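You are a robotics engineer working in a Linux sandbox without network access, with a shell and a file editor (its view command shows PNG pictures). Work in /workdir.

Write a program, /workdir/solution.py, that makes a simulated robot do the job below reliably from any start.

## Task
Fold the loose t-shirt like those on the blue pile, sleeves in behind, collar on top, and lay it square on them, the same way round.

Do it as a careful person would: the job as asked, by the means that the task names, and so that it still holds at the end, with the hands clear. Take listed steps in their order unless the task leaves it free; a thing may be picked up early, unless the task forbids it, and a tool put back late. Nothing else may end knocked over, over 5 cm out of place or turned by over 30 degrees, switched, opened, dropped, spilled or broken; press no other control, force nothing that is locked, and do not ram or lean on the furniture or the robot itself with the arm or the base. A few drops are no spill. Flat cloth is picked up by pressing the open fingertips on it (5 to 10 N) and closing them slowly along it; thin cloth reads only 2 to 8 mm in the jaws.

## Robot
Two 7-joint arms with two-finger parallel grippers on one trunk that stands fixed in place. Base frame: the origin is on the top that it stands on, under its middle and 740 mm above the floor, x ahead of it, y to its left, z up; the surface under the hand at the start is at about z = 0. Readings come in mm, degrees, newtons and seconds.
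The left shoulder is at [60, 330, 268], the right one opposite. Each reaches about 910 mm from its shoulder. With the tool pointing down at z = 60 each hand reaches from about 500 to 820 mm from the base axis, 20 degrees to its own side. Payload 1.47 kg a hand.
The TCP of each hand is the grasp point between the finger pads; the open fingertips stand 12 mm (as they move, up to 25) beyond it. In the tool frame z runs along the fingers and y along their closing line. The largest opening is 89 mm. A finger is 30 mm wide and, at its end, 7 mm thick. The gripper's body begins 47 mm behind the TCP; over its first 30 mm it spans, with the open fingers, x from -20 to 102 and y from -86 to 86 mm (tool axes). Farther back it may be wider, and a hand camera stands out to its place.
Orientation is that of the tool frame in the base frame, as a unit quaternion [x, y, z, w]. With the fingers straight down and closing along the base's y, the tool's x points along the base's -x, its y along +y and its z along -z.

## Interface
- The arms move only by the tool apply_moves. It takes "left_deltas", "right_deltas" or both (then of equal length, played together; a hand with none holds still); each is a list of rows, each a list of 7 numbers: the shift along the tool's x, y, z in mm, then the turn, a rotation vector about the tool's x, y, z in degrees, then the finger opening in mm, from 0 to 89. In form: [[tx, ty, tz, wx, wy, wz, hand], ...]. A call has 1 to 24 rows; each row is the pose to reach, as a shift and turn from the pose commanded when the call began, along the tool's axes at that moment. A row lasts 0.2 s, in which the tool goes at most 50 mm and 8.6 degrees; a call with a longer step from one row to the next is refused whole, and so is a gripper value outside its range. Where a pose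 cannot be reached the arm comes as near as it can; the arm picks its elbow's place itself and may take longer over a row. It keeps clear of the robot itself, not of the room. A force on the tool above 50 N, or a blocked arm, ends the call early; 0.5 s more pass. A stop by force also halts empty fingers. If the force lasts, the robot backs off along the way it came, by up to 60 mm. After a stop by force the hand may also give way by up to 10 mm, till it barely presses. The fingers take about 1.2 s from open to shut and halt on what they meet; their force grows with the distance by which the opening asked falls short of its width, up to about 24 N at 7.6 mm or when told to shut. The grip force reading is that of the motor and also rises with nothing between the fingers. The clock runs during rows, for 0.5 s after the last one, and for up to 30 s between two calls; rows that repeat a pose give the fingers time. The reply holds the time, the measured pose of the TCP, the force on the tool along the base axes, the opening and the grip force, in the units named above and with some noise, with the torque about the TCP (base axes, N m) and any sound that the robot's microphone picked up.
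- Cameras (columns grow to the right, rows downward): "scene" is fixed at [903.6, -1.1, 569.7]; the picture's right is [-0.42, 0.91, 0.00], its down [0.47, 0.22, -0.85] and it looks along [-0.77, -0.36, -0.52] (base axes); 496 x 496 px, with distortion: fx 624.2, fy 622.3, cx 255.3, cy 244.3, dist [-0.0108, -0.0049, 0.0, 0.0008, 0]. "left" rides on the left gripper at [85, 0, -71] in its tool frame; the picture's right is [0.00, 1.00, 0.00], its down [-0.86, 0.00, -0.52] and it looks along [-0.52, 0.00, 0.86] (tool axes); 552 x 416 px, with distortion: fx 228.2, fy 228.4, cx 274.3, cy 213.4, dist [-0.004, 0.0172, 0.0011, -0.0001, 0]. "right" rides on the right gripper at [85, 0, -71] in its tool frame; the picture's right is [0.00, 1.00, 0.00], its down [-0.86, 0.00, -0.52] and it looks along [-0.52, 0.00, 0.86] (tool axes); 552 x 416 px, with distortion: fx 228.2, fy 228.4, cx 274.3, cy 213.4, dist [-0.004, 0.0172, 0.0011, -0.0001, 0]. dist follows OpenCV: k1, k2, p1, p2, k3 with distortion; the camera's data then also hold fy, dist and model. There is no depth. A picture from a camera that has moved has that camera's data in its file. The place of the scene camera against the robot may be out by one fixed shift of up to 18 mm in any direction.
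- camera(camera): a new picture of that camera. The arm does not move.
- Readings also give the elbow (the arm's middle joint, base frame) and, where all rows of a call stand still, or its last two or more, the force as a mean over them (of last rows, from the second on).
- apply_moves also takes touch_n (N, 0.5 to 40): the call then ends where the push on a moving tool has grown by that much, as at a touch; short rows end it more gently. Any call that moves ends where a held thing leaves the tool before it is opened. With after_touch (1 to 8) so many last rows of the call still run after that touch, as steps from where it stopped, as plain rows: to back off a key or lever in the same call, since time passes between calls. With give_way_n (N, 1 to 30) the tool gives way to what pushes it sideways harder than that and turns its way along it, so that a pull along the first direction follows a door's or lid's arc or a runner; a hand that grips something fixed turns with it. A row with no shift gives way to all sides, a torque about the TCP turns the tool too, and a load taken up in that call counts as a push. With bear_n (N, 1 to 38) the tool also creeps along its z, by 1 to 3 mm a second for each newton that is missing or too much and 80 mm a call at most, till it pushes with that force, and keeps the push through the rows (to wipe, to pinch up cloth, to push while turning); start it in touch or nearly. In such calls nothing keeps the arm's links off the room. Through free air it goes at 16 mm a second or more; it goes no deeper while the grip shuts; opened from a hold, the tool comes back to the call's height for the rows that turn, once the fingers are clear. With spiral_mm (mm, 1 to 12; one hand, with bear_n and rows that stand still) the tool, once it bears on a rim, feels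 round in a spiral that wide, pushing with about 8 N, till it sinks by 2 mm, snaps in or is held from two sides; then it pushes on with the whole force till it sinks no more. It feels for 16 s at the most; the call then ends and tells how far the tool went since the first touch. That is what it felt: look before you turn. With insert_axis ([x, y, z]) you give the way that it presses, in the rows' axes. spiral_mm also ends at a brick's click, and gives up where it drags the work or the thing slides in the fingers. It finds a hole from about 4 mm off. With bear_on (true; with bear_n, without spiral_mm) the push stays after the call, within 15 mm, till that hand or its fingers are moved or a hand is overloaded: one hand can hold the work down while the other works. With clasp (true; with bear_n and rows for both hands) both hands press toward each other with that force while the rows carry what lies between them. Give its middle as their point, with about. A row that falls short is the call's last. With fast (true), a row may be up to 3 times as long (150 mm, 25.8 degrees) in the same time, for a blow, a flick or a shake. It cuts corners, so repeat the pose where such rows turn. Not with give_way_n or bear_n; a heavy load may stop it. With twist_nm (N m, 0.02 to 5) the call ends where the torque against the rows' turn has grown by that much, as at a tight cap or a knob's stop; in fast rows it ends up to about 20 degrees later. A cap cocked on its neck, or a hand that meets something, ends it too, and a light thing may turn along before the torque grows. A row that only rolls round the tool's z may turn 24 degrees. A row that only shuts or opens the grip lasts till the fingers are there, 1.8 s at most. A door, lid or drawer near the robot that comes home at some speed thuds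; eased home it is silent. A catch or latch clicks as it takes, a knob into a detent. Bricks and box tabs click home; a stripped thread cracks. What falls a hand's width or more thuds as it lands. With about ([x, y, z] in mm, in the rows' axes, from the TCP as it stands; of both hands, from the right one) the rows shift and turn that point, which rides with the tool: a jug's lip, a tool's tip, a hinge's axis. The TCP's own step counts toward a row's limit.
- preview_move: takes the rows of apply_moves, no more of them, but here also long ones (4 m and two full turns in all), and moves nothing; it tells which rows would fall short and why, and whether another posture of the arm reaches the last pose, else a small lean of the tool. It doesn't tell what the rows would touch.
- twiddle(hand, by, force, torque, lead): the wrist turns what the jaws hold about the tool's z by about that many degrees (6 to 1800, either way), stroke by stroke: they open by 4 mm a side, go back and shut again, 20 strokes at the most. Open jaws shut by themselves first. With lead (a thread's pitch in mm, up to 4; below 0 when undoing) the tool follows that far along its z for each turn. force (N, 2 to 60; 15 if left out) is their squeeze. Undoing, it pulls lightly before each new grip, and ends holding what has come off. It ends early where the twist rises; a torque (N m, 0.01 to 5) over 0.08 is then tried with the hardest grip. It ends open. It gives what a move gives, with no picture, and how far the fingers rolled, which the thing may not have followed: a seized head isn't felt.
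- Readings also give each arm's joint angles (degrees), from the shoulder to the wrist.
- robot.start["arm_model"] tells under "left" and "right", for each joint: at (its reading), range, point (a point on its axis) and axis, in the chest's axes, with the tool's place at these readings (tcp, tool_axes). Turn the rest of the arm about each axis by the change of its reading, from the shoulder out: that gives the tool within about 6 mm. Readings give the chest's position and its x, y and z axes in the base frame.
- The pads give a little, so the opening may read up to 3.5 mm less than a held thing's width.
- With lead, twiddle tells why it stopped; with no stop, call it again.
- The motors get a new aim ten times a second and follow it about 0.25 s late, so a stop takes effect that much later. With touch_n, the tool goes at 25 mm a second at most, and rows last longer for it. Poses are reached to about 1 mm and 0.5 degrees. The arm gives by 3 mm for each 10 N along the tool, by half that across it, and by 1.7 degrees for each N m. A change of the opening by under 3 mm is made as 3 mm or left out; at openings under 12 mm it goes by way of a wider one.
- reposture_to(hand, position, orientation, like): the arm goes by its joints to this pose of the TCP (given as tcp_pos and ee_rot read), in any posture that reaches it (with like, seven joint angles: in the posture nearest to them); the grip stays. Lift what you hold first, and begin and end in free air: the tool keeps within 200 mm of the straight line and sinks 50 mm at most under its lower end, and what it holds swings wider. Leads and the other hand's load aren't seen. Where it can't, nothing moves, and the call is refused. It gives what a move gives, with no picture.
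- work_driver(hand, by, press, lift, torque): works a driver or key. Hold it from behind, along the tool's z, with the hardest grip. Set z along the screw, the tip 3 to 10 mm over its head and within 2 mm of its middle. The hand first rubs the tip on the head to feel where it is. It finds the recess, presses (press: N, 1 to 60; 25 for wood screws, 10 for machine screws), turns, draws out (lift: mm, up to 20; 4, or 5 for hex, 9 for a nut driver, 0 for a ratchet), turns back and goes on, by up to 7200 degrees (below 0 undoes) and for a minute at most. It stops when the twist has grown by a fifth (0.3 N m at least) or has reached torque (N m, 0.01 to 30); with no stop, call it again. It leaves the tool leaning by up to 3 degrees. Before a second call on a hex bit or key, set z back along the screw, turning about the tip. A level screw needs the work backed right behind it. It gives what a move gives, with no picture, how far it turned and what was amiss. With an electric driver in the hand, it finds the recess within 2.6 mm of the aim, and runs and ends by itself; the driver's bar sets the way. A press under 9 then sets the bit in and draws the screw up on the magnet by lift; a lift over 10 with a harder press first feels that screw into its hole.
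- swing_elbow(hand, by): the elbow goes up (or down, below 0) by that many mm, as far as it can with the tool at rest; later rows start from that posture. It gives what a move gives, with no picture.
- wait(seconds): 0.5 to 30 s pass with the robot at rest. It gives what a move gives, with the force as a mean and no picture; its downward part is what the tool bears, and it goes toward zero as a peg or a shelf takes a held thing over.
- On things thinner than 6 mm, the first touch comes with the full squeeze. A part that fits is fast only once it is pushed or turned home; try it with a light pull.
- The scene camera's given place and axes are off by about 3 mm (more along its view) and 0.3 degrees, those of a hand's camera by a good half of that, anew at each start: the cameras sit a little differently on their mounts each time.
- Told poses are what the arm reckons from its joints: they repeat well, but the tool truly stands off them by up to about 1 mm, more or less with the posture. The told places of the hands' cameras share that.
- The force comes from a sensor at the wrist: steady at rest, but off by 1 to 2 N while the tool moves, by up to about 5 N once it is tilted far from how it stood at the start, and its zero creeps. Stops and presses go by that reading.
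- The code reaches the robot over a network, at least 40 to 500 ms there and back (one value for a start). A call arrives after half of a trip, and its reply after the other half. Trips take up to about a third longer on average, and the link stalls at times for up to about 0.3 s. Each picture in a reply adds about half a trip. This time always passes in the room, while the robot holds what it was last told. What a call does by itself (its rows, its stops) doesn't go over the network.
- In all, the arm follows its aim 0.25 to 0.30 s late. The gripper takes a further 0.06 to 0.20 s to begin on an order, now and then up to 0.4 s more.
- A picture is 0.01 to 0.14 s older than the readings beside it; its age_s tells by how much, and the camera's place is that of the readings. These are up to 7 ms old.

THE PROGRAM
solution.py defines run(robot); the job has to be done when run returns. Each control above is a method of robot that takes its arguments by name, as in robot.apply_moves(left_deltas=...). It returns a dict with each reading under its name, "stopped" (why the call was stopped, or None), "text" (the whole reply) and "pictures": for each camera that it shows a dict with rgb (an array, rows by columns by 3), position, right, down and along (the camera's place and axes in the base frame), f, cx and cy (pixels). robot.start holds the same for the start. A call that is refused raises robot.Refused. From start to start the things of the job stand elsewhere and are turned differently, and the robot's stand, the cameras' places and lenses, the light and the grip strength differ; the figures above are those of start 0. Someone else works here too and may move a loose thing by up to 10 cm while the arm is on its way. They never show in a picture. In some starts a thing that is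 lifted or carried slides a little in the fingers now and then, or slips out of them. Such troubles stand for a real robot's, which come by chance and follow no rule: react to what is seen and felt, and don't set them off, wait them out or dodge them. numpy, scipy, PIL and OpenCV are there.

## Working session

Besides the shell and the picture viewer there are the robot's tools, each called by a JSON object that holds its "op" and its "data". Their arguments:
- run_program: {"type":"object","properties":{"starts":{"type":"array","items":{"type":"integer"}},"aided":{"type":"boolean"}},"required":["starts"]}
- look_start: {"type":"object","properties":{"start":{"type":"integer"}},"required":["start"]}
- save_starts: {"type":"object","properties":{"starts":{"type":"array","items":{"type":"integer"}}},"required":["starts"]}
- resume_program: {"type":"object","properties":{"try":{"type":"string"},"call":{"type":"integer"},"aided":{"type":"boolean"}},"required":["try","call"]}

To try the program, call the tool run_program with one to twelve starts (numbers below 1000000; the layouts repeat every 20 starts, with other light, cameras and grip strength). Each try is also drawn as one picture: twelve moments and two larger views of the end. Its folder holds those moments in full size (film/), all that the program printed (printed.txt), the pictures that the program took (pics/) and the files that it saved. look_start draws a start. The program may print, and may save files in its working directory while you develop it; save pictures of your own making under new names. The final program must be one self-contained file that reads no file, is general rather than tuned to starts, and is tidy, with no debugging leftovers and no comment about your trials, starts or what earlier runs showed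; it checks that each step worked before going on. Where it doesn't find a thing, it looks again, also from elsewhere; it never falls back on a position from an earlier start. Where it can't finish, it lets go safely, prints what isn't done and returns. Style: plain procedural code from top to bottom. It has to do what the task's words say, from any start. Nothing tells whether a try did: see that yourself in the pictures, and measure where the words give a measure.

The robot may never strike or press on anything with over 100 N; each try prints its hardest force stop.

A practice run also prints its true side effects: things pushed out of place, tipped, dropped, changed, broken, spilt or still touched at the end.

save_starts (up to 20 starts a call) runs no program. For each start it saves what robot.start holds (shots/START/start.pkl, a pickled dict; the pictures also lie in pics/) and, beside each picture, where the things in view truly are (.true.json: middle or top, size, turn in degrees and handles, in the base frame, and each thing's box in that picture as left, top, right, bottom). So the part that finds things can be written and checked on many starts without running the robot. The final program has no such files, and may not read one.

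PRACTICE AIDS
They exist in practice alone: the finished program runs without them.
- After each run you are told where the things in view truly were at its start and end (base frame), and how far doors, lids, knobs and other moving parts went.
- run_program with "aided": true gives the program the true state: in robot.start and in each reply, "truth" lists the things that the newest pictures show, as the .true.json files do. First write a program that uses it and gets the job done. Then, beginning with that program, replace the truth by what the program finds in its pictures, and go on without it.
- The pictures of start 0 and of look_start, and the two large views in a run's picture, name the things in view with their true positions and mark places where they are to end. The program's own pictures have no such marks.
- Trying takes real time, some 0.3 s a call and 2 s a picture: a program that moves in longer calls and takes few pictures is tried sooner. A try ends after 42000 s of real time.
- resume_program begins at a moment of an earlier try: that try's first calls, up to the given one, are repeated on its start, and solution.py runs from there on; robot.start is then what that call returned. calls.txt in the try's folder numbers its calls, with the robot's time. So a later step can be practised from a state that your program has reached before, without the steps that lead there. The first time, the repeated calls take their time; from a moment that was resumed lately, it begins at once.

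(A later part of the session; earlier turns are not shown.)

```bash
cd /workdir; cat dev/main.py; ls runs | tail -30
```

```text
"""Fold the loose t-shirt like those on the pile and lay it on them.

The shirt lies on its front. The right hand folds both sides in and presses the creases, then slides the strip to
where both hands reach it. Together they fold the hem up to the collar, lift the packet by its fold and lay it on the
pile, which turns its front up.

A frame is (origin, across, along) on the table. A shirt's frame has its origin in the middle of the hem and runs along
to the collar; the pile's has its origin in the middle and runs along from the collar to the fold.
A hand's stance is a yaw (the heading in which its camera looks) and a lean (a level vector: where the fingers point,
times their angle from the vertical in degrees).
"""
import re

import cv2
import numpy as np
from scipy.optimize import least_squares
from scipy.spatial import cKDTree
from scipy.spatial.transform import Rotation

UP = np.array([0.0, 0.0, 1.0])
UPRIGHT = np.zeros(3)
FINGERTIP = 25.0        # the shut fingertips stand this far beyond the TCP
SPREAD_RISE = 13.0      # fully open, they stand this much farther back
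EMPTY = 1.0             # jaws that read less than this hold no cloth
ARM_BASE = {"left": np.array([60.0, 330.0, 0.0]), "right": np.array([60.0, -330.0, 0.0])}
SIDE = {"left": -1, "right": 1}
NEAREST, FARTHEST = 225.0, 715.0    # from an arm's base, for upright fingers on the table
WORK_HEADING = 45.0                 # along this heading both hands can work side by side
TRIES = 4


class Trouble(Exception):
    """The job cannot go on."""


class Mishap(Exception):
    """A step went wrong and may be tried again after a new look."""


# ---------------------------------------------------------------- geometry

def unit(vector):
    return vector / np.linalg.norm(vector)


def flat(point):
    return np.array([point[0], point[1], 0.0])


def heading(vector):
    return np.degrees(np.arctan2(vector[1], vector[0]))


def direction(angle):
    return np.array([np.cos(np.radians(angle)), np.sin(np.radians(angle)), 0.0])


def nearest_turn(angle, near, period):
    return angle + period * np.round((near - angle) / period)


def make_frame(origin, angle):
    return flat(origin), direction(angle - 90), direction(angle)


def to_frame(frame, points):
    origin, across, along = frame
    return np.stack([(points - origin) @ across, (points - origin) @ along], axis=-1)


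def from_frame(frame, points, z=0.0):
    origin, across, along = frame
    return origin + np.asarray(points, float) @ np.array([across, along]) + z * UP


def area(outline):
    return cv2.contourArea(outline[:, :2].astype(np.float32))


def centroid(outline):
    moments = cv2.moments(outline[:, :2].astype(np.float32))
    return np.array([moments["m10"], moments["m01"], 0.0]) / moments["m00"]


def span_at(local, along):
    """The least and the greatest across of an outline, at this place along it."""
    cut = local[np.abs(local[:, 1] - along) < 3, 0]
    if len(cut) < 2:
        raise Trouble("the shirt has lost its shape")
    return np.array([cut.min(), cut.max()])


def reach(hand, point):
    return np.linalg.norm(flat(point) - ARM_BASE[hand])


# ---------------------------------------------------------------- moving

def tool_rotation(yaw, lean):
    down = Rotation.from_euler("z", yaw, degrees=True) * Rotation.from_quat([0, 1, 0, 0])
    return Rotation.from_rotvec(np.cross(lean, UP), degrees=True) * down


def pose_now(job, hand):
    """The place of the fingertips, the yaw and the lean."""
    rotation = Rotation.from_quat(job["reply"][hand + "_ee_rot"])
    fingers = rotation.apply([0, 0, 1])
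    lean = np.degrees(np.arccos(np.clip(-fingers[2], -1, 1))) * direction(heading(fingers))
    upright = Rotation.from_rotvec(np.cross(lean, UP), degrees=True).inv() * rotation
    tip = np.array(job["reply"][hand + "_tcp_pos"]) + FINGERTIP * fingers
    return tip, nearest_turn(heading(upright.apply([-1, 0, 0])), 160, 360), lean


def check_grip(job):
    """Strike the hands that have lost the cloth from the list of those that hold it."""
    empty = [hand for hand in job["holding"] if job["reply"][hand + "_gripper_width"] < EMPTY]
    job["holding"] = [hand for hand in job["holding"] if hand not in empty]
    if empty:
        raise Mishap(f"the {empty[0]} hand holds no cloth")


def cut_into_rows(job, paths, pace):
    """The same paths, from where the hands are now, in steps short enough for one row each."""
    last, rows = {hand: pose_now(job, hand) for hand in paths}, {hand: [] for hand in paths}
    for stops in zip(*paths.values()):
        ahead = dict(zip(paths, stops))
        length = max(np.linalg.norm(ahead[hand][0] - last[hand][0]) for hand in paths)
        turn = max(np.linalg.norm(np.hstack(ahead[hand][1:3]) - np.hstack(last[hand][1:3])) for hand in paths)
        count = int(np.ceil(max(1, length / pace, turn / 7) - 1e-6))
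        for hand in paths:
            rows[hand] += [(*(old + part * (new - old) for old, new in zip(last[hand][:3], ahead[hand])), ahead[hand][3])
                           for part in np.arange(1, count + 1) / count]
        last = ahead
    return rows


def as_delta(job, hand, stop):
    tip, yaw, lean, opening = stop
    rotation, back = tool_rotation(yaw, lean), Rotation.from_quat(job["reply"][hand + "_ee_rot"]).inv()
    shift = tip - rotation.apply([0, 0, FINGERTIP]) - job["reply"][hand + "_tcp_pos"]
    return np.r_[back.apply(shift), (back * rotation).as_rotvec(degrees=True), opening].tolist()


def move_hands(robot, job, paths, pace=44.0, **options):
    """Lead each hand through its stops (fingertip, yaw, lean, opening), in step with the other."""
    for _ in range(20):
        paths = cut_into_rows(job, paths, pace)
        deltas = {hand + "_deltas": [as_delta(job, hand, stop) for stop in stops[:24]] for hand, stops in paths.items()}
        job["reply"] = robot.apply_moves(**deltas, **options)
        trace(job, paths)  #DEV
        check_grip(job)
        stopped, done = job["reply"]["stopped"], 24
        lifted_off = re.search(r"row (\d+).*left the tool", stopped or "")
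        if lifted_off and not job["holding"]:    # fingers that lift off pressed cloth end the call, too
            done = int(lifted_off[1]) - 1
        elif stopped and "touch_n" in options:
            return
        elif stopped:
            raise Mishap("a move was " + stopped)
        paths = {hand: stops[done:] for hand, stops in paths.items()}
        if not any(paths.values()):
            return
    raise Mishap("the hand does not follow its path")


def move(robot, job, hand, stops, **options):
    move_hands(robot, job, {hand: stops}, **options)


def take_posture(robot, job, hand, stop, twist):
    """Go through free air to this stop with the wrist unflipped and the upper arm twisted by about so many degrees."""
    tip, yaw, lean, opening = stop
    here = pose_now(job, hand)
    if here[0][2] < 150:
        move(robot, job, hand, [(flat(here[0]) + 0.25 * flat(tip - here[0]) + 170 * UP, here[1], here[2], opening)])
    bearing, rotation = heading(tip - ARM_BASE[hand]), tool_rotation(yaw, lean)
    like = [SIDE[hand] * bearing - twist, -10, twist, 110, 0, 80, SIDE[hand] * (bearing - yaw + 180)]
    try:
        job["reply"] = robot.reposture_to(hand=hand, position=(tip - rotation.apply([0, 0, FINGERTIP])).tolist(),
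                                          orientation=rotation.as_quat().tolist(), like=like)
        trace(job, [hand])  #DEV
    except robot.Refused:
        print("REFUSED reposture", hand)  #DEV
        pass
    if np.linalg.norm(pose_now(job, hand)[0] - tip) > 10 or abs(job["reply"][hand + "_gripper_width"] - opening) > 5:
        move(robot, job, hand, [stop])


def park(robot, job, hand):
    take_posture(robot, job, hand, (ARM_BASE[hand] + [330, -30, 320], WORK_HEADING + 90, UPRIGHT, 89), 0)


def rise(robot, job):
    """Open the hands a little and take those that are low straight up."""
    job["holding"] = []
    for hand in SIDE:
        tip, yaw, lean = pose_now(job, hand)
        if tip[2] < 120:
            move(robot, job, hand, [(tip, yaw, lean, 32), (flat(tip) + 130 * UP, yaw, lean, 32)])


# ---------------------------------------------------------------- seeing

def take_picture(robot, camera):
    return robot.camera(camera=camera)["pictures"][camera]


def colours_at(picture, points):
    """The picture's colours at a grid of points in the base frame; black where it doesn't show them."""
    offset = points - picture["position"]
    depth = np.maximum(offset @ picture["along"], 1e-3)
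    x, y = offset @ picture["right"] / depth, offset @ picture["down"] / depth
    r2 = np.minimum(x * x + y * y, 4.0)
    k1, k2, p1, p2, k3 = picture.get("dist", np.zeros(5))
    radial = 1 + r2 * (k1 + r2 * (k2 + r2 * k3))
    column = picture["cx"] + picture["f"] * (x * radial + 2 * p1 * x * y + p2 * (r2 + 2 * x * x))
    row = picture["cy"] + picture.get("fy", picture["f"]) * (y * radial + p1 * (r2 + 2 * y * y) + 2 * p2 * x * y)
    column, row = (np.where(r2 < 4.0, value, -9).astype(np.float32) for value in (column, row))
    return cv2.remap(picture["rgb"].astype(np.float32), column, row, cv2.INTER_LINEAR)


def level_grid(centre, half, z, step=1.0):
    x, y = np.meshgrid(np.arange(-half, half, step), np.arange(-half, half, step))
    return np.dstack([centre[0] + x, centre[1] + y, np.full(x.shape, float(z))])


def is_blue(colours):
    red, blue = colours[..., 0], colours[..., 2]
    return (blue - red) / (blue + red + 20) > 0.19


def is_pale(colours):
    brightness = np.where(is_blue(colours), 0, colours.mean(axis=-1))
    return brightness > max(70, 0.55 * np.percentile(brightness, 97))


def grown(mask, pixels):
    return cv2.dilate(mask.astype(np.uint8), cv2.getStructuringElement(cv2.MORPH_ELLIPSE, (2 * pixels + 1,) * 2)) > 0


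def find_table_edge(picture, spot):
    """The long straight line ahead at which the pale top ends, as (outward normal, distance), or None."""
    grid = level_grid(spot, 600, 0, step=2)
    before, beyond = (colours_at(picture, grid + step * direction(WORK_HEADING)) for step in (-3, 3))
    border = is_pale(before) & ~is_pale(beyond) & ~grown(beyond.sum(axis=-1) == 0, 4)
    lines = cv2.HoughLines(border.astype(np.uint8), 2, np.radians(0.25), 450)
    if lines is None:
        return None
    distance, angle = lines[0, 0]
    points = grid[border]
    points = points[np.abs((points - grid[0, 0]) @ direction(np.degrees(angle)) - 2 * distance) < 8]
    normal = np.linalg.svd(points - points.mean(axis=0), full_matrices=False)[2][1]
    normal = direction(nearest_turn(heading(normal), WORK_HEADING, 180))
    limit = np.median(points @ normal)
    return (normal, limit) if limit > spot @ normal else None


def cloth_patches(job, picture, centre, z):
    """The outlines of the larger blue things on the table, taken to lie at this height."""
    grid = level_grid(centre, 520, z)
    normal, limit = job["table_edge"]
    eye = picture["position"]
    on_table = eye @ normal + (grid - eye) @ normal * eye[2] / (eye[2] - z) < limit - 2
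    mask = is_blue(colours_at(picture, grid)) & on_table
    mask = cv2.morphologyEx(mask.astype(np.uint8), cv2.MORPH_OPEN, np.ones((5, 5), np.uint8))
    contours = cv2.findContours(mask, cv2.RETR_EXTERNAL, cv2.CHAIN_APPROX_NONE)[0]
    return [flat(grid[0, 0]) + np.c_[c[:, 0], np.zeros(len(c))] for c in contours if cv2.contourArea(c) > 12000]


def look_down(robot, job, spot):
    """A picture from high above, with the spot between the open fingers."""
    ahead = direction(WORK_HEADING)
    take_posture(robot, job, "right", (flat(spot) + 100 * ahead + 395 * UP, WORK_HEADING + 180, 12 * ahead, 89), 28)
    return take_picture(robot, "right")


def measure_open_shirt(outline):
    """The frame and size of a shirt that lies open, or None if the outline is no whole shirt."""
    middle, tree = centroid(outline), cKDTree(outline)

    def asymmetry(angle):
        across = direction(angle - 90)
        mirrored = outline[::8] - 2 * np.outer((outline[::8] - middle) @ across, across)
        return np.minimum(tree.query(mirrored)[0], 20).mean()

    angle = min(np.arange(0, 180, 0.5), key=asymmetry)
    local = to_frame(make_frame(middle, angle), outline)
    if local[np.abs(local[:, 0]).argmax(), 1] < 0:
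        angle, local = angle + 180, -local
    hem = np.median(local[(np.abs(local[:, 0]) < 60) & (local[:, 1] < 0), 1])
    frame = make_frame(middle + hem * direction(angle), angle)
    local = to_frame(frame, outline)
    length = local[:, 1].max()
    half = np.ptp(span_at(local, 0.25 * length)) / 2
    if asymmetry(angle) > 4 or local[:, 0].max() < 1.25 * half:
        return None
    return {"frame": frame, "outline": outline, "length": length, "half": half}


def view_spot(frame):
    """From over this spot the fingers hide neither the hem nor the sleeves."""
    low, middle, ahead = from_frame(frame, [0, 80]), from_frame(frame, [0, 225]), direction(WORK_HEADING)
    return low + (middle - low) @ ahead * ahead


def find_shirt(robot, job):
    """Look around until the table's edge and the whole open shirt are seen."""
    for bearing in (-10, 15, -30, 35):
        spot = ARM_BASE["right"] + 420 * direction(bearing)
        for _ in range(2):
            picture = look_down(robot, job, spot)
            job["table_edge"] = job.get("table_edge") or find_table_edge(picture, spot)
            patches = cloth_patches(job, picture, spot, 3) if job["table_edge"] else []
            outline = max(patches, key=area, default=None)
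            if outline is None or area(outline) < 80000:
                break
            job["shirt"] = measure_open_shirt(outline)
            if job["shirt"]:
                describe(job, 0)  #DEV
                return
            spot = centroid(outline)
    raise Trouble("no open t-shirt was found")


def fit_frame(shirt, outline, unchanged):
    """The frame in which the unchanged parts of the old outline lie on the new one, and their misfit."""
    local = to_frame(shirt["frame"], shirt["outline"])
    local = local[unchanged(local[:, 0], local[:, 1])][::5]
    tree = cKDTree(outline)

    def misfit(pose):
        return tree.query(from_frame(make_frame(pose, pose[2]), local))[0]

    origin, _, along = shirt["frame"]
    middle = to_frame(shirt["frame"], centroid(shirt["outline"]))
    guesses = [[*origin[:2], heading(along)]]
    for angle in heading(along) + np.arange(-40, 41, 10):
        guesses.append([*(centroid(outline) - from_frame(make_frame(np.zeros(3), angle), middle))[:2], angle])
    fits = [least_squares(misfit, guess, loss="cauchy", f_scale=3.0, x_scale=[1, 1, 0.25], max_nfev=40) for guess in guesses]
    best = min(fits, key=lambda fit: fit.cost).x
    return make_frame(best, best[2]), np.median(misfit(best))


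def look_at_shirt(robot, job, unchanged, z=5.0):
    """Renew the shirt's outline and frame; unchanged(across, along) tells which parts have kept their shape."""
    shirt = job["shirt"]
< truncated lines 348-579 >
...rame = origin, side * across, along
    local = to_frame(frame, shirt["outline"])
    grip = local[local[:, 0].argmax()]
    if grip[0] < crease + 16:
        return None
    if grip[0] > shirt["half"] + 40:
        sleeve = local[(local[:, 0] > shirt["half"] + 15) & (local[:, 1] > 0.4 * shirt["length"])]
        upper, lower = sleeve[(sleeve @ [1, 0.15]).argmax()], sleeve[(sleeve @ [0.3, -1]).argmax()]
        grip, normal = lower + 0.35 * (upper - lower), [upper[1] - lower[1] + 1, lower[0] - upper[0]]
        bite, goal, way, lean = 32, [2 * crease - grip[0], grip[1] + 4], [-1, -0.4], 35
    elif grip[0] > crease + 28 and grip[1] < 0.3 * shirt["length"]:
        grip = local[(local @ [1, -0.25]).argmax()]
        normal = grip - local[np.linalg.norm(local - grip, axis=1) < 28].mean(axis=0)
        bite, goal, way, lean = 26, [2 * (crease - 9) - shirt["half"], 6], [-1, -1], 22
    else:
        normal, bite, goal, way, lean = [1, 0], 32, [2 * crease - grip[0] - 12, grip[1]], [-1, 0], 22
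    normal, way = (unit(from_frame(frame, vector) - origin) for vector in (normal, way))
    lean = lean if side < 0 else max(lean - 25, 0)    # leaning away from its base, the wrist would flip
    return from_frame(frame, grip), normal, bite, from_frame(frame, goal), way, lean


def fold_side(robot, job, side):
    """Fold in the sleeve, then the hem's corner and whatever else is outside the crease; slide the shirt to reach them."""
    shirt, crease = job["shirt"], job["pile"]["width"] / 2 + 9 + 3 * side
    for _ in range(2 * TRIES):
        plan = plan_fold(shirt, side, crease)
        if plan is None:
            return
        origin, _, along = shirt["frame"]
        distance = reach("right", plan[0])
        try:
            if NEAREST < distance < FARTHEST:
                on_sleeve = side < 0 and to_frame(shirt["frame"], plan[0])[1] > 0.45 * shirt["length"]
                fold_edge(robot, job, *plan, height=19 if on_sleeve else 14)
            else:
                shift = (np.clip(distance, NEAREST + 20, FARTHEST - 20) - distance) * unit(plan[0] - ARM_BASE["right"])
                slide_shirt(robot, job, [0, 0.45 * shirt["length"]], make_frame(origin + shift, heading(along)))
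        except Mishap as mishap:
            print("Looking again:", mishap)
            rise(robot, job)
        look_at_shirt(robot, job, lambda across, along: side * across < 60)
    raise Trouble("a side would not stay folded in")


def make_strip(robot, job):
    """Fold both sides in and press their creases and the sleeves."""
    shirt = job["shirt"]
    fold_side(robot, job, 1)
    fold_side(robot, job, -1)
    save(job, "strip")  #DEV
    local = to_frame(shirt["frame"], shirt["outline"])
    places = shirt["length"] * np.array([0.18, 0.41, 0.64, 0.86])
    spots = [*[(span_at(local, place)[1] - 12, place, -3) for place in places],
             *[(0, shirt["length"] * part, 2) for part in (0.75, 0.63)],
             *[(span_at(local, place)[0] + 12, place, -3) for place in places[::-1]]]
    press(robot, job, "right", shirt["frame"], spots)
    look_at_shirt(robot, job, lambda across, along: along > 0)


def work_site(job):
    """The frame for the strip: the hem within both hands' reach, the whole of it on the table and clear of the pile."""
    length, (normal, limit) = job["shirt"]["length"], job["table_edge"]
    strip = np.array([[across, along] for across in (-100, 100) for along in np.linspace(0, length - 20, 12)])
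    pile = cKDTree(job["pile"]["outline"])

    def margin(frame):
        grip, points = from_frame(frame, [-72, 17]), from_frame(frame, strip)
        return min(FARTHEST - reach("left", grip), reach("right", grip) - 165, limit + 9 - (points @ normal).max(),
                   (pile.query(points)[0].min() - 15) / 2) - 2 * abs(heading(frame[2]) - WORK_HEADING + 2)

    sites = [make_frame(ARM_BASE["right"] + [x, y, 0], angle) for x in range(180, 280, 5) for y in range(-140, -40, 5)
             for angle in WORK_HEADING + np.arange(-22, 1, 5)]
    return max(sites, key=margin)


def bring_within_reach(robot, job):
    shirt, site = job["shirt"], work_site(job)
    print("site", site[0] @ AA, site[0] @ BB, heading(site[2]))  #DEV
    for _ in range(TRIES):
        ends = [[0, 0], [0, shirt["length"]]]
        if (np.linalg.norm(from_frame(shirt["frame"], ends) - from_frame(site, ends), axis=1) < [15, 35]).all():
            return
        along = 0.5 * shirt["length"]
        slide_shirt(robot, job, [span_at(to_frame(shirt["frame"], shirt["outline"]), along).mean(), along], site)
        look_at_shirt(robot, job, lambda across, along: along < 0.9 * shirt["length"])
    raise Trouble("the shirt could not be slid within reach of both hands")


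def turn_hem_over(robot, job):
    shirt = job["shirt"]
    frame = shirt["frame"]
    _, across, along = frame
    local = to_frame(frame, shirt["outline"])
    half = pinch_corners(robot, job, frame, local, 30, 24, thickness=6)
    middle = np.mean([span_at(local, part * shirt["length"]).mean() for part in (0.75, 0.82, 0.88)])
    end = min(2 * (shirt["length"] - job["pile"]["length"]), shirt["length"] - 26)
    starts, paths = {hand: pose_now(job, hand) for hand in SIDE}, {}
    for hand, splay in (("left", 15), ("right", 8)):
        tip, yaw, _ = starts[hand]
        goal = from_frame(frame, [middle + SIDE[hand] * half, end - to_frame(frame, tip)[1]], 19)
        paths[hand] = arc(starts[hand], (goal, yaw, -25 * along - SIDE[hand] * splay * across), 150, 24)
    try:
        move_hands(robot, job, paths)
    except Mishap:
        for hand in job["holding"]:
            done = np.argmin([np.linalg.norm(stop[0] - pose_now(job, hand)[0]) for stop in paths[hand]])
            back = (starts[hand][0] + 6 * UP - 5 * along, starts[hand][1], starts[hand][2], 0)
            paths[hand] = [*paths[hand][done::-1], back]
        if job["holding"]:
            move_hands(robot, job, {hand: paths[hand] for hand in job["holding"]})
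            let_go(robot, job, -along, smooth=False)
        raise
    let_go(robot, job, along, smooth=True)


def fold_in_half(robot, job):
    """Fold the hem up to the collar, press the packet, and check it against the pile."""
    shirt = job["shirt"]
    for _ in range(TRIES):
        bring_within_reach(robot, job)
        save(job, "slid")  #DEV
        try:
            turn_hem_over(robot, job)
        except Mishap as mishap:
            print("Looking again:", mishap)
            rise(robot, job)
        park(robot, job, "left")
        look_at_shirt(robot, job, lambda across, along: along > 0.6 * shirt["length"], z=10)
        if to_frame(shirt["frame"], shirt["outline"])[:, 1].min() > 0.2 * shirt["length"]:
            return
        fold_side(robot, job, 1)
        fold_side(robot, job, -1)
    raise Trouble("the hem could not be folded up")


def press_packet(robot, job):
    shirt, pile = job["shirt"], job["pile"]
    packet = measure_packet(shirt["outline"], heading(shirt["frame"][2]))
    describe_pile(job, packet)  #DEV
    if max(abs(packet[size] - pile[size]) for size in ("width", "length")) > 40 or packet["fill"] < 0.8:
        raise Trouble("the fold came out crooked")
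    edge, fold = packet["width"] / 2 - 12, 35 - packet["length"] / 2
    spots = [*[(edge, fold + along, 0) for along in (125, 70, 0)], *[(across, fold, 0) for across in (40, 0, -40)],
             *[(-edge, fold + along, 0) for along in (0, 70, 125)], *[(across, fold + 95, 4) for across in (-35, 35)]]
    press(robot, job, "right", packet["frame"], spots)
    look_at_shirt(robot, job, lambda across, along: along > 0, z=10)


def lift_packet(robot, job, high):
    """Take the packet by its fold and lift it until it hangs. Gives half the distance between the hands."""
    packet = measure_packet(job["shirt"]["outline"], heading(job["shirt"]["frame"][2]))
    describe_pile(job, packet)  #DEV
    frame = packet["frame"]
    half = pinch_corners(robot, job, frame, to_frame(frame, packet["outline"]), 45, 28,
                         bite=40, thickness=14, overlap=-1, scoop=12, adjust=0)
    job["home"] = make_frame((pose_now(job, "left")[0] + pose_now(job, "right")[0]) / 2, heading(frame[2])), half
    ascent = [(10, 80, 0), (35, 190, 5), (35, high, 5)]
    carry(robot, job, [side_by_side(job["home"][0], half, along, z, lean) for along, z, lean in ascent], 22)
    return half


def measure_sway(robot, job, half, high):
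    """How far to the right of its fold the packet's lower end hangs, by its right corner."""
    across, along = np.meshgrid(np.arange(30.0, 150.0), np.arange(-25.0, 100.0))
    points = from_frame(job["home"][0], np.dstack([across, along]), high - 165)
    corner = 30 + (is_blue(colours_at(take_picture(robot, "right"), points)).sum(axis=0) > 3).sum()
    sway = corner - half - 27
    print("## sway", corner, sway)  #DEV
    if abs(sway) > 45:
        raise Mishap("the packet hangs crooked")
    return 0.8 * (sway - np.clip(sway, -4, 4))    # some of it is the cloth curling


def check_pile(robot, job, half, high):
    """Carry the packet to before the pile, where the hands' cameras see whether that still lies where it did."""
    for shift in (0, 0, 70, -60):
        frame, top = job["pile"]["frame"], job["pile"]["top"]
        carry(robot, job, [side_by_side(frame, half, 230 + shift, high, 5)], 30)
        seen = (measure_pile(job, take_picture(robot, "right"), frame[0], top)
                or measure_pile(job, take_picture(robot, "left"), frame[0], top))
        describe_pile(job, seen)  #DEV
        if seen:
            slant = 5 * seen["frame"][2]    # seen from here, the face of the fold adds to the outline
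            seen = make_frame(seen["frame"][0] - slant, heading(seen["frame"][2]))
            if np.linalg.norm(seen[0] - frame[0]) < 9 and abs(heading(seen[2]) - heading(frame[2])) < 3:
                return
            job["pile"]["frame"] = seen
    raise Trouble("the pile is no longer in sight")


def set_down(robot, job):
    """Let go of the cloth; a packet that hangs from the hands is first laid down where it was taken."""
    if job["holding"] and job["home"]:
        (frame, half), high = job["home"], pose_now(job, job["holding"][0])[0][2]
        descent = [(150, high)] if high > 200 else []
        descent += [(along, z) for along, z in ((150, 200), (100, 130), (45, 65)) if z < high]
        job["holding"] = []
        carry(robot, job, [side_by_side(frame, half, along, z, 0) for along, z in (*descent, (0, 22))], 22)
    job["home"] = None
    rise(robot, job)


def bring_over_pile(robot, job):
    """Hang the packet over the pile's collar. Gives the stops that lay it down, away from the collar."""
    top, length = job["pile"]["top"], job["pile"]["length"]
    high, collar, fold = top + length + 22, -length / 2, length / 2
    half = lift_packet(robot, job, high)
    sway = measure_sway(robot, job, half, high)
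    check_pile(robot, job, half, high)
    frame = job["pile"]["frame"]
    frame = make_frame(from_frame(frame, [-2 - sway / 2, 6]), heading(frame[2]) + 2.5 - np.degrees(sway / 200))
    lean = 55 - np.clip((reach("right", from_frame(frame, [half, fold + 180])) - 630) / 3, 0, 20)
    carry(robot, job, [side_by_side(frame, half, collar + 50, high, lean - 3),
                       side_by_side(frame, half, collar, high - 10, lean)], 30)
    descent = [(collar, 194), (collar + 36, 154), (0, 94), (fold - 61, 52), (fold - 36, 20)]
    return [side_by_side(frame, half, along, top + z, lean) for along, z in descent]


def lay_on_pile(robot, job):
    for _ in range(TRIES):
        try:
            stops = bring_over_pile(robot, job)
            break
        except Mishap as mishap:
            print("Looking again:", mishap)
            set_down(robot, job)
            park(robot, job, "left")
            look_at_shirt(robot, job, lambda across, along: along > 0, z=10)
    else:
        raise Trouble("the packet could not be carried to the pile")
    job["home"] = None
    try:
        carry(robot, job, stops, 15)
    except Mishap as mishap:
        if len(job["holding"]) != 1:
            raise
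        print("Going on with one hand:", mishap)
        z = pose_now(job, "right")[0][2]
        carry(robot, job, [stop for stop in stops[:-1] if stop["right"][0][2] < z] + stops[-1:], 15)
    let_go(robot, job, job["pile"]["frame"][2], smooth=False)
    rise(robot, job)


def smooth_pile(robot, job):
    pile = job["pile"]
    fold, top = pile["length"] / 2 - 35, pile["top"] + 10
    spots = [*[(across, fold, top) for across in (62, 0, -62)], *[(across, fold - 65, top + 1) for across in (-62, 0, 62)],
             *[(across, fold - 125, top + 4) for across in (62, 0, -62)]]
    park(robot, job, "right")
    press(robot, job, "left", pile["frame"], spots)
    park(robot, job, "left")


def inspect_pile(robot, job):
    """The pile must have grown in height, but not in outline."""
    before = job["pile"]
    after = survey_pile(robot, job, before["frame"][0])
    if not after or after["top"] < before["top"] + 8:
        raise Trouble("the shirt is not seen on the pile")
    extent = np.abs(to_frame(before["frame"], after["outline"])).max(axis=0)
    overhang = max(extent[0] - before["width"] / 2, extent[1] - before["length"] / 2)
    if overhang > 25 or after["frame"][2] @ before["frame"][2] < 0.98:
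        raise Trouble(f"the shirt lies askew on the pile, {overhang:.0f} mm over its edge")
    print(f"Done: the shirt lies folded on the pile, at most {max(overhang, 0):.0f} mm over its edges.")


def get_ready(robot, job):
    park(robot, job, "left")
    find_shirt(robot, job)
    find_pile(robot, job)
    look_at_shirt(robot, job, lambda across, along: along > 0)


def run(robot):
    job = {"reply": robot.start, "holding": [], "home": None}
    robot = Spy(robot, job)  #DEV
    steps = [(get_ready, "finding the shirt and the pile"), (make_strip, "folding the sides in"),
             (fold_in_half, "folding it in half"), (press_packet, "pressing it"),
             (lay_on_pile, "laying it on the pile"), (smooth_pile, "smoothing it"), (inspect_pile, "the last check")]
    for number, (step, _) in enumerate(steps):
        try:
            step(robot, job)
            save(job, step.__name__)  #DEV
        except (Trouble, Mishap, robot.Refused) as trouble:
            print(f"Stopped: {trouble}. Not done: {', '.join(name for _, name in steps[number:])}.")
            try:
                set_down(robot, job)
            except (Mishap, robot.Refused) as mishap:
                print("The hands could not be drawn clear:", mishap)
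            return
    finale(robot, job)  #DEV
023_start21
023_start25
023_start32
023_start36
023_start39
023_start42
024_start41
024_start45
024_start47
024_start51
024_start53
024_start58
025_start53
026_start53
027_start53
028_start58
029_start41
030_start100
030_start103
030_start106
030_start109
030_start112
030_start115
031_start103
032_start100
032_start106
032_start109
032_start112
032_start115
032_start53
```

```bash
cd /workdir; cat dev/mk.py; cat dev/e16.py; cat dev/w.py; cat dev/tr.py; cat dev/sum.sh; diff <(grep -v '#DEV' dev/main.py) dev/final_030.py
```

```text
"""mk.py [final | eN.py t:state.pkl ...] -> solution.py"""
import sys,base64,zlib,re
main=open('/workdir/dev/main.py').read()
if sys.argv[1:]==['final']:
    out=''.join(l for l in main.splitlines(True) if '#DEV' not in l)
else:
    out=main+open('/workdir/dev/spy.py').read()
    if sys.argv[1:]:
        st=[(float(a.split(':')[0]),base64.b64encode(zlib.compress(open(a.split(':')[1],'rb').read())).decode()) for a in sys.argv[2:]]
        out+=f'\nSTATES={st!r}\n'+open('/workdir/dev/'+sys.argv[1]).read()
open('/workdir/solution.py','w').write(out)
def run(robot):
    job={"reply": robot.start, "holding": [], "home": None};robot=Spy(robot,job)
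    get_ready(robot,job);save(job,'get_ready')
    make_strip(robot,job);save(job,'make_strip')
"""w.py run:name ... [cols=N] [s=scale]; name prefix t = top view, z = zoomed top view of the shirt area"""
import sys,glob,os,cv2,numpy as np
sys.path.insert(0,os.path.dirname(__file__))
from v import *
def pick(d,n):
    if n[0] in 'RSL':
        return [f for f in sorted(glob.glob(f'{d}/pics/*_'+{'R':'right','S':'scene','L':'left'}[n[0]]+'.png'))][int(n[1:])]
    return sorted(glob.glob(f'{d}/pics/{n}*.png'))[0]
if os.path.exists('dev/v.png'): os.remove('dev/v.png')
ims=[];cols=3;sc=1;d=None
for a in sys.argv[1:]:
    if a.startswith('cols='): cols=int(a[5:]);continue
    if a.startswith('s='): sc=float(a[2:]);continue
    if ':' in a:
        r,a=a.split(':'); r=r.split('_'); d=sorted(glob.glob(f'runs/{r[0]}*'+(f'start{r[1]}' if len(r)>1 else '')))[0]
    m=a[0] if a[0] in 'tzpf' else ''
    n=a[len(m):]
    if m=='f':
        f=sorted(glob.glob(f'{d}/film/{n}*.png'))[0]; im=cv2.imread(f)[:,:,::-1].copy()
    else:
        f=pick(d,n); p=load(f)
        im={'t':lambda:ttop(p,s=1.7),'z':lambda:ttop(p,a0=320,a1=900,b0=-240,b1=340,s=1.15),'p':lambda:ttop(p,z=55,a0=0,a1=400,b0=-110,b1=290,s=0.8),'':lambda:p['rgb']}[m]()
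    if sc!=1: im=cv2.resize(im,None,fx=sc,fy=sc,interpolation=cv2.INTER_AREA)
    im=np.ascontiguousarray((255*(im/255.)**0.8).astype('u1'))
    cv2.putText(im,os.path.basename(d)+' '+os.path.basename(f)[:-4],(5,14),0,0.45,(255,0,0),1); ims.append(im)
mont(ims,min(cols,len(ims)))
"""stdin: lines 'start cx cy  h1x h1y h2x h2y  nx ny nz  px py turn' -> in the pile's frame"""
import sys,numpy as np
for l in sys.stdin:
    v=[float(x) for x in l.split()]
    if not v: continue
    h=np.radians(v[-1]-90);al=np.array([np.cos(h),np.sin(h)]);ac=np.array([al[1],-al[0]]);p=np.array(v[-3:-1])
    f=lambda i:tuple(int(round(x)) for x in ((np.array(v[i:i+2])-p)@ac,(np.array(v[i:i+2])-p)@al))
    print(int(v[0]),'centre',f(1),'hem',f(3),f(5),'neck',f(7),int(v[9]))
for r in /workdir/runs/$1*; do echo "== $(basename $r)"; grep -E "${2:-^## (packet|TRUE)|poor|Looking|REFUSED|short by|left the tool|Stopped|Done|Error}" $r/printed.txt | sed -E 's/edge=[^ ]* //; s/Fz=.*eb=/eb=/; s/out of reach, approached as far as the arm can//' | cut -c1-210; done
506c506
<     yaw, pat = heading(frame[2]) + 90, []
---
>     yaw, stops = heading(frame[2]) + 90, []
509,515c509,511
<         if min(reach(arm, spot) for arm in SIDE) < NEAREST:
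<             continue
<         move(robot, job, hand, [*pat, (spot + 50 * UP, yaw, UPRIGHT, 44)])
<         arrived = np.linalg.norm(pose_now(job, hand)[0] - spot - 50 * UP) < 6
<         pat = [(spot + lift * UP, yaw, UPRIGHT, 44) for lift in (10, 0, 0, 36, 50)] if arrived else []
<     if pat:
<         move(robot, job, hand, pat)
---
>         if reach(hand, spot) > NEAREST:
>             stops += [(spot + lift * UP, yaw, UPRIGHT, 44) for lift in (48, 46, 10, 0, 0, 36, 50)]
>     move(robot, job, hand, [(stops[0][0] + 30 * UP, yaw, UPRIGHT, 44), *stops])
578c574
<         bite, goal, way, lean = 32, [2 * crease - grip[0], grip[1] + 4], [-1, -0.4], 35
---
>         bite, goal, way, lean = 32, [2 * crease - grip[0], grip[1] + 14], [-1, -0.4], 35
582c578
<         bite, goal, way, lean = 26, [2 * (crease - 9) - shirt["half"], 6], [-1, -1], 22
---
>         bite, goal, way, lean = 24, [2 * crease - shirt["half"], 6], [-1, -1], 22
```

```bash
cd /workdir; sed -n 343,572p dev/main.py
```

```text
def look_at_shirt(robot, job, unchanged, z=5.0):
    """Renew the shirt's outline and frame; unchanged(across, along) tells which parts have kept their shape."""
    shirt = job["shirt"]
    spot = view_spot(shirt["frame"])
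    for shift in ([0, 0, 0], [0, 0, 0], [70, 0, 0], [0, 70, 0]):
        picture = look_down(robot, job, spot + shift)
        patches = cloth_patches(job, picture, spot, z)
        if not patches:
            continue
        outline = min(patches, key=lambda patch: np.linalg.norm(centroid(patch) - centroid(shirt["outline"])))
        frame, misfit = fit_frame(shirt, outline, unchanged)
        in_view = np.linalg.norm(view_spot(frame) - spot) < 45
        spot = view_spot(frame)
        if misfit < 5 and in_view:
            shirt.update(frame=frame, outline=outline)
            describe(job, misfit)  #DEV
            take_picture(robot, "scene")  #DEV
            return
        print("poor look", misfit, in_view)  #DEV
    raise Trouble("the shirt is no longer recognised")


def measure_packet(outline, near):
    """The frame (in the middle, heading about near), width, length and fill of the rectangle around an outline."""
    middle, _, angle = cv2.minAreaRect(outline[:, :2].astype(np.float32))
    frame = make_frame(middle, nearest_turn(angle, near, 90))
    local = to_frame(frame, outline)
    places = np.linspace(-0.3, 0.3, 7) * np.ptp(local[:, 1])
    slope = np.polyfit(places, [span_at(local, place).mean() for place in places], 1)[0]
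    frame = make_frame(middle, heading(frame[2]) - np.degrees(slope))
    local = to_frame(frame, outline)
    sides = np.median([span_at(local, place) for place in places], axis=0)
    ends = np.array([local[:, 1].min(), local[:, 1].max()])
    frame = make_frame(from_frame(frame, [sides.mean(), ends.mean()]), heading(frame[2]))
    return {"frame": frame, "outline": outline, "width": np.ptp(sides), "length": np.ptp(ends),
            "fill": area(outline) / np.ptp(sides) / np.ptp(ends)}


def measure_pile(job, picture, spot, z):
    """The folded shirt that is seen whole near this spot, or None. The collar is at the end with the notch."""
    for outline in sorted(cloth_patches(job, picture, spot, z), key=lambda patch: np.linalg.norm(centroid(patch) - spot)):
        _, size, angle = cv2.minAreaRect(outline[:, :2].astype(np.float32))
        if not 140 < min(size) < max(size) < 320 or area(outline) < 0.8 * size[0] * size[1]:
            continue
        angle += 90 * (size[1] > size[0])
        pile = measure_packet(outline, angle)
        local = to_frame(pile["frame"], outline)
        centre_line = local[np.abs(local[:, 0]) < 15, 1]
        if centre_line.min() + centre_line.max() < 0:
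            pile = measure_packet(outline, angle + 180)
        return {**pile, "top": z}
    return None


def top_height(pictures, middle):
    """The height at which two pictures agree best about what lies around this spot."""
    def agreement(z):
        views = [colours_at(picture, level_grid(middle, 75, z, step=1.5))[..., 0] for picture in pictures]
        views = [cv2.GaussianBlur(view, (0, 0), 1) - cv2.GaussianBlur(view, (0, 0), 6) for view in views]
        return np.corrcoef(views[0].ravel(), views[1].ravel())[0, 1]

    return float(max(range(5, 130), key=agreement))


def look_at_pile(robot, job, spot, back=50):
    """A picture from over the pile, with the wrist kept well away from the arm's base."""
    _, across, ahead = make_frame(spot, WORK_HEADING)
    tip = flat(spot) - 25 * across + back * ahead + 290 * UP
    take_posture(robot, job, "right", (tip, WORK_HEADING + 90, 20 * across - 12 * ahead, 89), 0)
    return take_picture(robot, "right")


def survey_pile(robot, job, spot):
    """The pile near this spot, measured from two places, or None."""
    pictures = [look_at_pile(robot, job, spot, back) for back in (160, 45)]
    pile = measure_pile(job, pictures[1], spot, top_height(pictures, spot))
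    describe_pile(job, pile)  #DEV
    return pile


def find_pile(robot, job):
    """Look around between the arms for the pile."""
    for bearing, distance in ((60, 300), (63, 400), (35, 300), (85, 320)):
        spot = ARM_BASE["right"] + distance * direction(bearing)
        glimpse = measure_pile(job, look_at_pile(robot, job, spot), spot, 30)
        job["pile"] = glimpse and survey_pile(robot, job, glimpse["frame"][0])
        if job["pile"]:
            return
    raise Trouble("the pile was not found")


def edge_offset(job, picture, edge, normal, z):
    """How far beyond this point the cloth really ends. A mishap if it doesn't lie as it was last seen."""
    steps = np.arange(-30.0, 30.0, 0.5)
    points = flat(edge) + z * UP + steps[None, :, None] * normal + np.arange(-8, 9, 2)[:, None, None] * np.cross(UP, normal)
    offset = np.median(is_blue(colours_at(picture, points)).sum(axis=1)) * 0.5 - 30
    grid = level_grid(edge, 80, z)
    outline = (job["shirt"]["outline"] - grid[0, 0])[:, :2].astype(np.int32)
    covered = cv2.fillPoly(np.zeros(grid.shape[:2], np.uint8), [outline], 1)
    bare = is_pale(colours_at(picture, grid)) & ~grown(covered == 0, 12)
    print("  edge offset", offset, "bare", bare.sum())  #DEV
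    if abs(offset) > 18 or bare.sum() > 300:
        raise Mishap("the shirt has moved")
    return offset


# ---------------------------------------------------------------- handling cloth

def pinch(robot, job, hand, edge, normal, yaw, bite=32.0, thickness=4.0, overlap=1.0, scoop=0.0, adjust=10.0):
    """Take hold of an edge. The inner finger pins the cloth while the outer one, lower by the scoop angle, gathers it."""
    centre, lean = flat(edge) - normal * (overlap + bite / 2), -scoop * normal
    move(robot, job, hand, [(centre + (thickness + 45) * UP, yaw, lean, bite)])
    offset = edge_offset(job, take_picture(robot, hand), edge, normal, thickness / 2)
    centre = centre + normal * np.clip(offset, -adjust, adjust)
    move(robot, job, hand, [(centre + (thickness + 5) * UP, yaw, lean, bite)], pace=25)
    if np.linalg.norm(pose_now(job, hand)[0] - centre - (thickness + 5) * UP) > 12:
        raise Mishap(f"the {hand} hand does not reach the edge")
    move(robot, job, hand, [(centre - 6 * UP, yaw, lean, bite)], pace=5, touch_n=4)
    tip = pose_now(job, hand)[0]
    inward = np.sin(np.radians(scoop)) * UP - np.cos(np.radians(scoop)) * normal
    openings = np.linspace(bite, 0, int(bite / 5) + 1)
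    stops = [(tip + inward * (bite - max(opening, 4)) / 2, yaw, lean, opening) for opening in openings]
    move(robot, job, hand, stops, bear_n=7)
    job["holding"].append(hand)
    check_grip(job)


def arc(start, goal, height, count):
    """The stops of a swing that turns the held edge over, from one (fingertip, yaw, lean) to another."""
    stops = []
    for part in np.arange(1, count + 1) / count:
        eased = (part + (1 - np.cos(np.pi * part)) / 2) / 2
        tip = start[0] + eased * (goal[0] - start[0]) + height * np.sin(np.pi * part) * UP
        stops.append((tip, start[1] + part * (goal[1] - start[1]), start[2] + part * (goal[2] - start[2]), 0))
    return stops


def let_go(robot, job, way, smooth):
    """Open with the lower finger at rest; then either wipe the edge down the way it points, or draw back from it."""
    paths = {}
    for hand in job["holding"]:
        tip, yaw, lean = pose_now(job, hand)
        _, closing, fingers = tool_rotation(yaw, lean).as_matrix().T
        opened, splay = tip - 15 * closing * np.sign(closing @ way), lean - (lean @ way) * way
        paths[hand] = [((tip + opened) / 2, yaw, lean, 15), (opened, yaw, lean, 30)]
        if smooth:
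            wipe = [tip + ahead * way + z * UP for ahead, z in ((36, 7), (40, -5), (40, -5), (40, 60))]
            paths[hand] += [(tip + 6 * way + 7 * UP, yaw, splay + (lean - splay) / 4, 30),
                            *[(place, yaw, splay, 30) for place in wipe]]
        else:
            clear = opened - 44 * fingers + 6 * way
            paths[hand] += [(clear + 22 * fingers, yaw, lean, 30), (clear, yaw, lean, 30),
                            (clear + 75 * UP, yaw, (lean + splay) / 2, 30)]
    job["holding"] = []
    move_hands(robot, job, paths, pace=16)


def fold_edge(robot, job, edge, normal, bite, goal, way, lean, height):
    """Pinch an edge with the right hand and turn it over onto the goal, where it points this way."""
    yaw = nearest_turn(heading(normal) + 90, WORK_HEADING + 180, 180)
    pinch(robot, job, "right", edge, normal, yaw, bite)
    start = pose_now(job, "right")
    tip = flat(goal) - (bite - 2) * way + height * UP
    span = np.linalg.norm(flat(tip - start[0]))
    end = (tip, nearest_turn(heading(way) + 90, yaw, 180), -lean * way)
    move(robot, job, "right", arc(start, end, max(30.0, 0.35 * span), int(max(8, span / 16))))
    let_go(robot, job, way, smooth=True)


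def press(robot, job, hand, frame, spots):
    """Pat the cloth flat with the fingertips at each spot (across, along, height to aim at), which takes about 10 N."""
    yaw, pat = heading(frame[2]) + 90, []
    for across, along, z in spots:
        spot = from_frame(frame, [across, along], z)
        if min(reach(arm, spot) for arm in SIDE) < NEAREST:
            continue
        move(robot, job, hand, [*pat, (spot + 50 * UP, yaw, UPRIGHT, 44)])
        arrived = np.linalg.norm(pose_now(job, hand)[0] - spot - 50 * UP) < 6
        pat = [(spot + lift * UP, yaw, UPRIGHT, 44) for lift in (10, 0, 0, 36, 50)] if arrived else []
    if pat:
        move(robot, job, hand, pat)


def slide_shirt(robot, job, spot, target):
    """Bear on this spot of the shirt with the spread fingertips and slide it until its frame is the target."""
    shirt = job["shirt"]
    start, goal = from_frame(shirt["frame"], spot), from_frame(target, spot)
    yaw = nearest_turn(heading(shirt["frame"][2]), WORK_HEADING + 180, 180)
    goal_yaw = yaw + nearest_turn(heading(target[2]) - heading(shirt["frame"][2]), 0, 360)
    move(robot, job, "right", [(start + (height - SPREAD_RISE) * UP, yaw, UPRIGHT, 89) for height in (60, 15)])
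    move(robot, job, "right", [(start - (6 + SPREAD_RISE) * UP, yaw, UPRIGHT, 89)], pace=5, touch_n=3)
    goal = goal + pose_now(job, "right")[0][2] * UP
    beyond = goal + 0.07 * flat(goal - start)    # the ends lag behind, and coming back straightens the cloth
    move(robot, job, "right", [(place, goal_yaw, UPRIGHT, 89) for place in (beyond, beyond, goal)], pace=16, bear_n=4)
    move(robot, job, "right", [(goal + 60 * UP, goal_yaw, UPRIGHT, 89)])
    shirt.update(frame=target, outline=from_frame(target, to_frame(shirt["frame"], shirt["outline"])))


def pinch_corners(robot, job, frame, local, depth, inset, **grip):
    """Take the two corners at the near end of an outline, right hand first. Gives half the distance between them."""
    _, across, along = frame
    yaw, corners = heading(along) + 90, {}
    sides = span_at(local, local[:, 1].min() + depth)
    for hand, place in (("right", sides[1] - inset), ("left", sides[0] + inset)):
        corners[hand] = np.array([place, local[np.abs(local[:, 0] - place) < 10, 1].min() + 1])
    take_posture(robot, job, "right", (from_frame(frame, corners["right"] + [0, 100], 160), yaw, UPRIGHT, 89), -28)
    pinch(robot, job, "right", from_frame(frame, corners["right"]), -along, yaw, **grip)
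    tip = pose_now(job, "right")[0]
    above = from_frame(frame, corners["left"] + [-20, 100], 130)
    move_hands(robot, job, {"right": [(tip + 7 * UP, yaw, -10 * across, 0), (tip + 9 * UP, yaw, -28 * across, 0)],
                            "left": [((pose_now(job, "left")[0] + above) / 2, yaw, UPRIGHT, 40), (above, yaw, UPRIGHT, 40)]})
    pinch(robot, job, "left", from_frame(frame, corners["left"]), -along, yaw, **grip)
    return (corners["right"][0] - corners["left"][0]) / 2


def side_by_side(frame, half, along, z, lean):
    """A stop for each hand on a line across the frame, leaning back along it, the wrists apart and off the left base."""
    wrist = from_frame(frame, [-half, along + 220 * np.sin(np.radians(lean))])
    dodge = np.clip((270 - reach("left", wrist)) / 3.5, 0, 18) * min(lean / 40, 1)
    splay = {"left": 7 - dodge, "right": 16 + dodge}
    yaw = nearest_turn(heading(frame[2]) + 90, 135, 360)
    return {hand: (from_frame(frame, [side * half, along], z), yaw, -lean * frame[2] - side * splay[hand] * frame[1], 0)
            for hand, side in SIDE.items()}


def carry(robot, job, stops, pace):
    move_hands(robot, job, {hand: [stop[hand] for stop in stops] for hand in SIDE}, pace=pace)
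```

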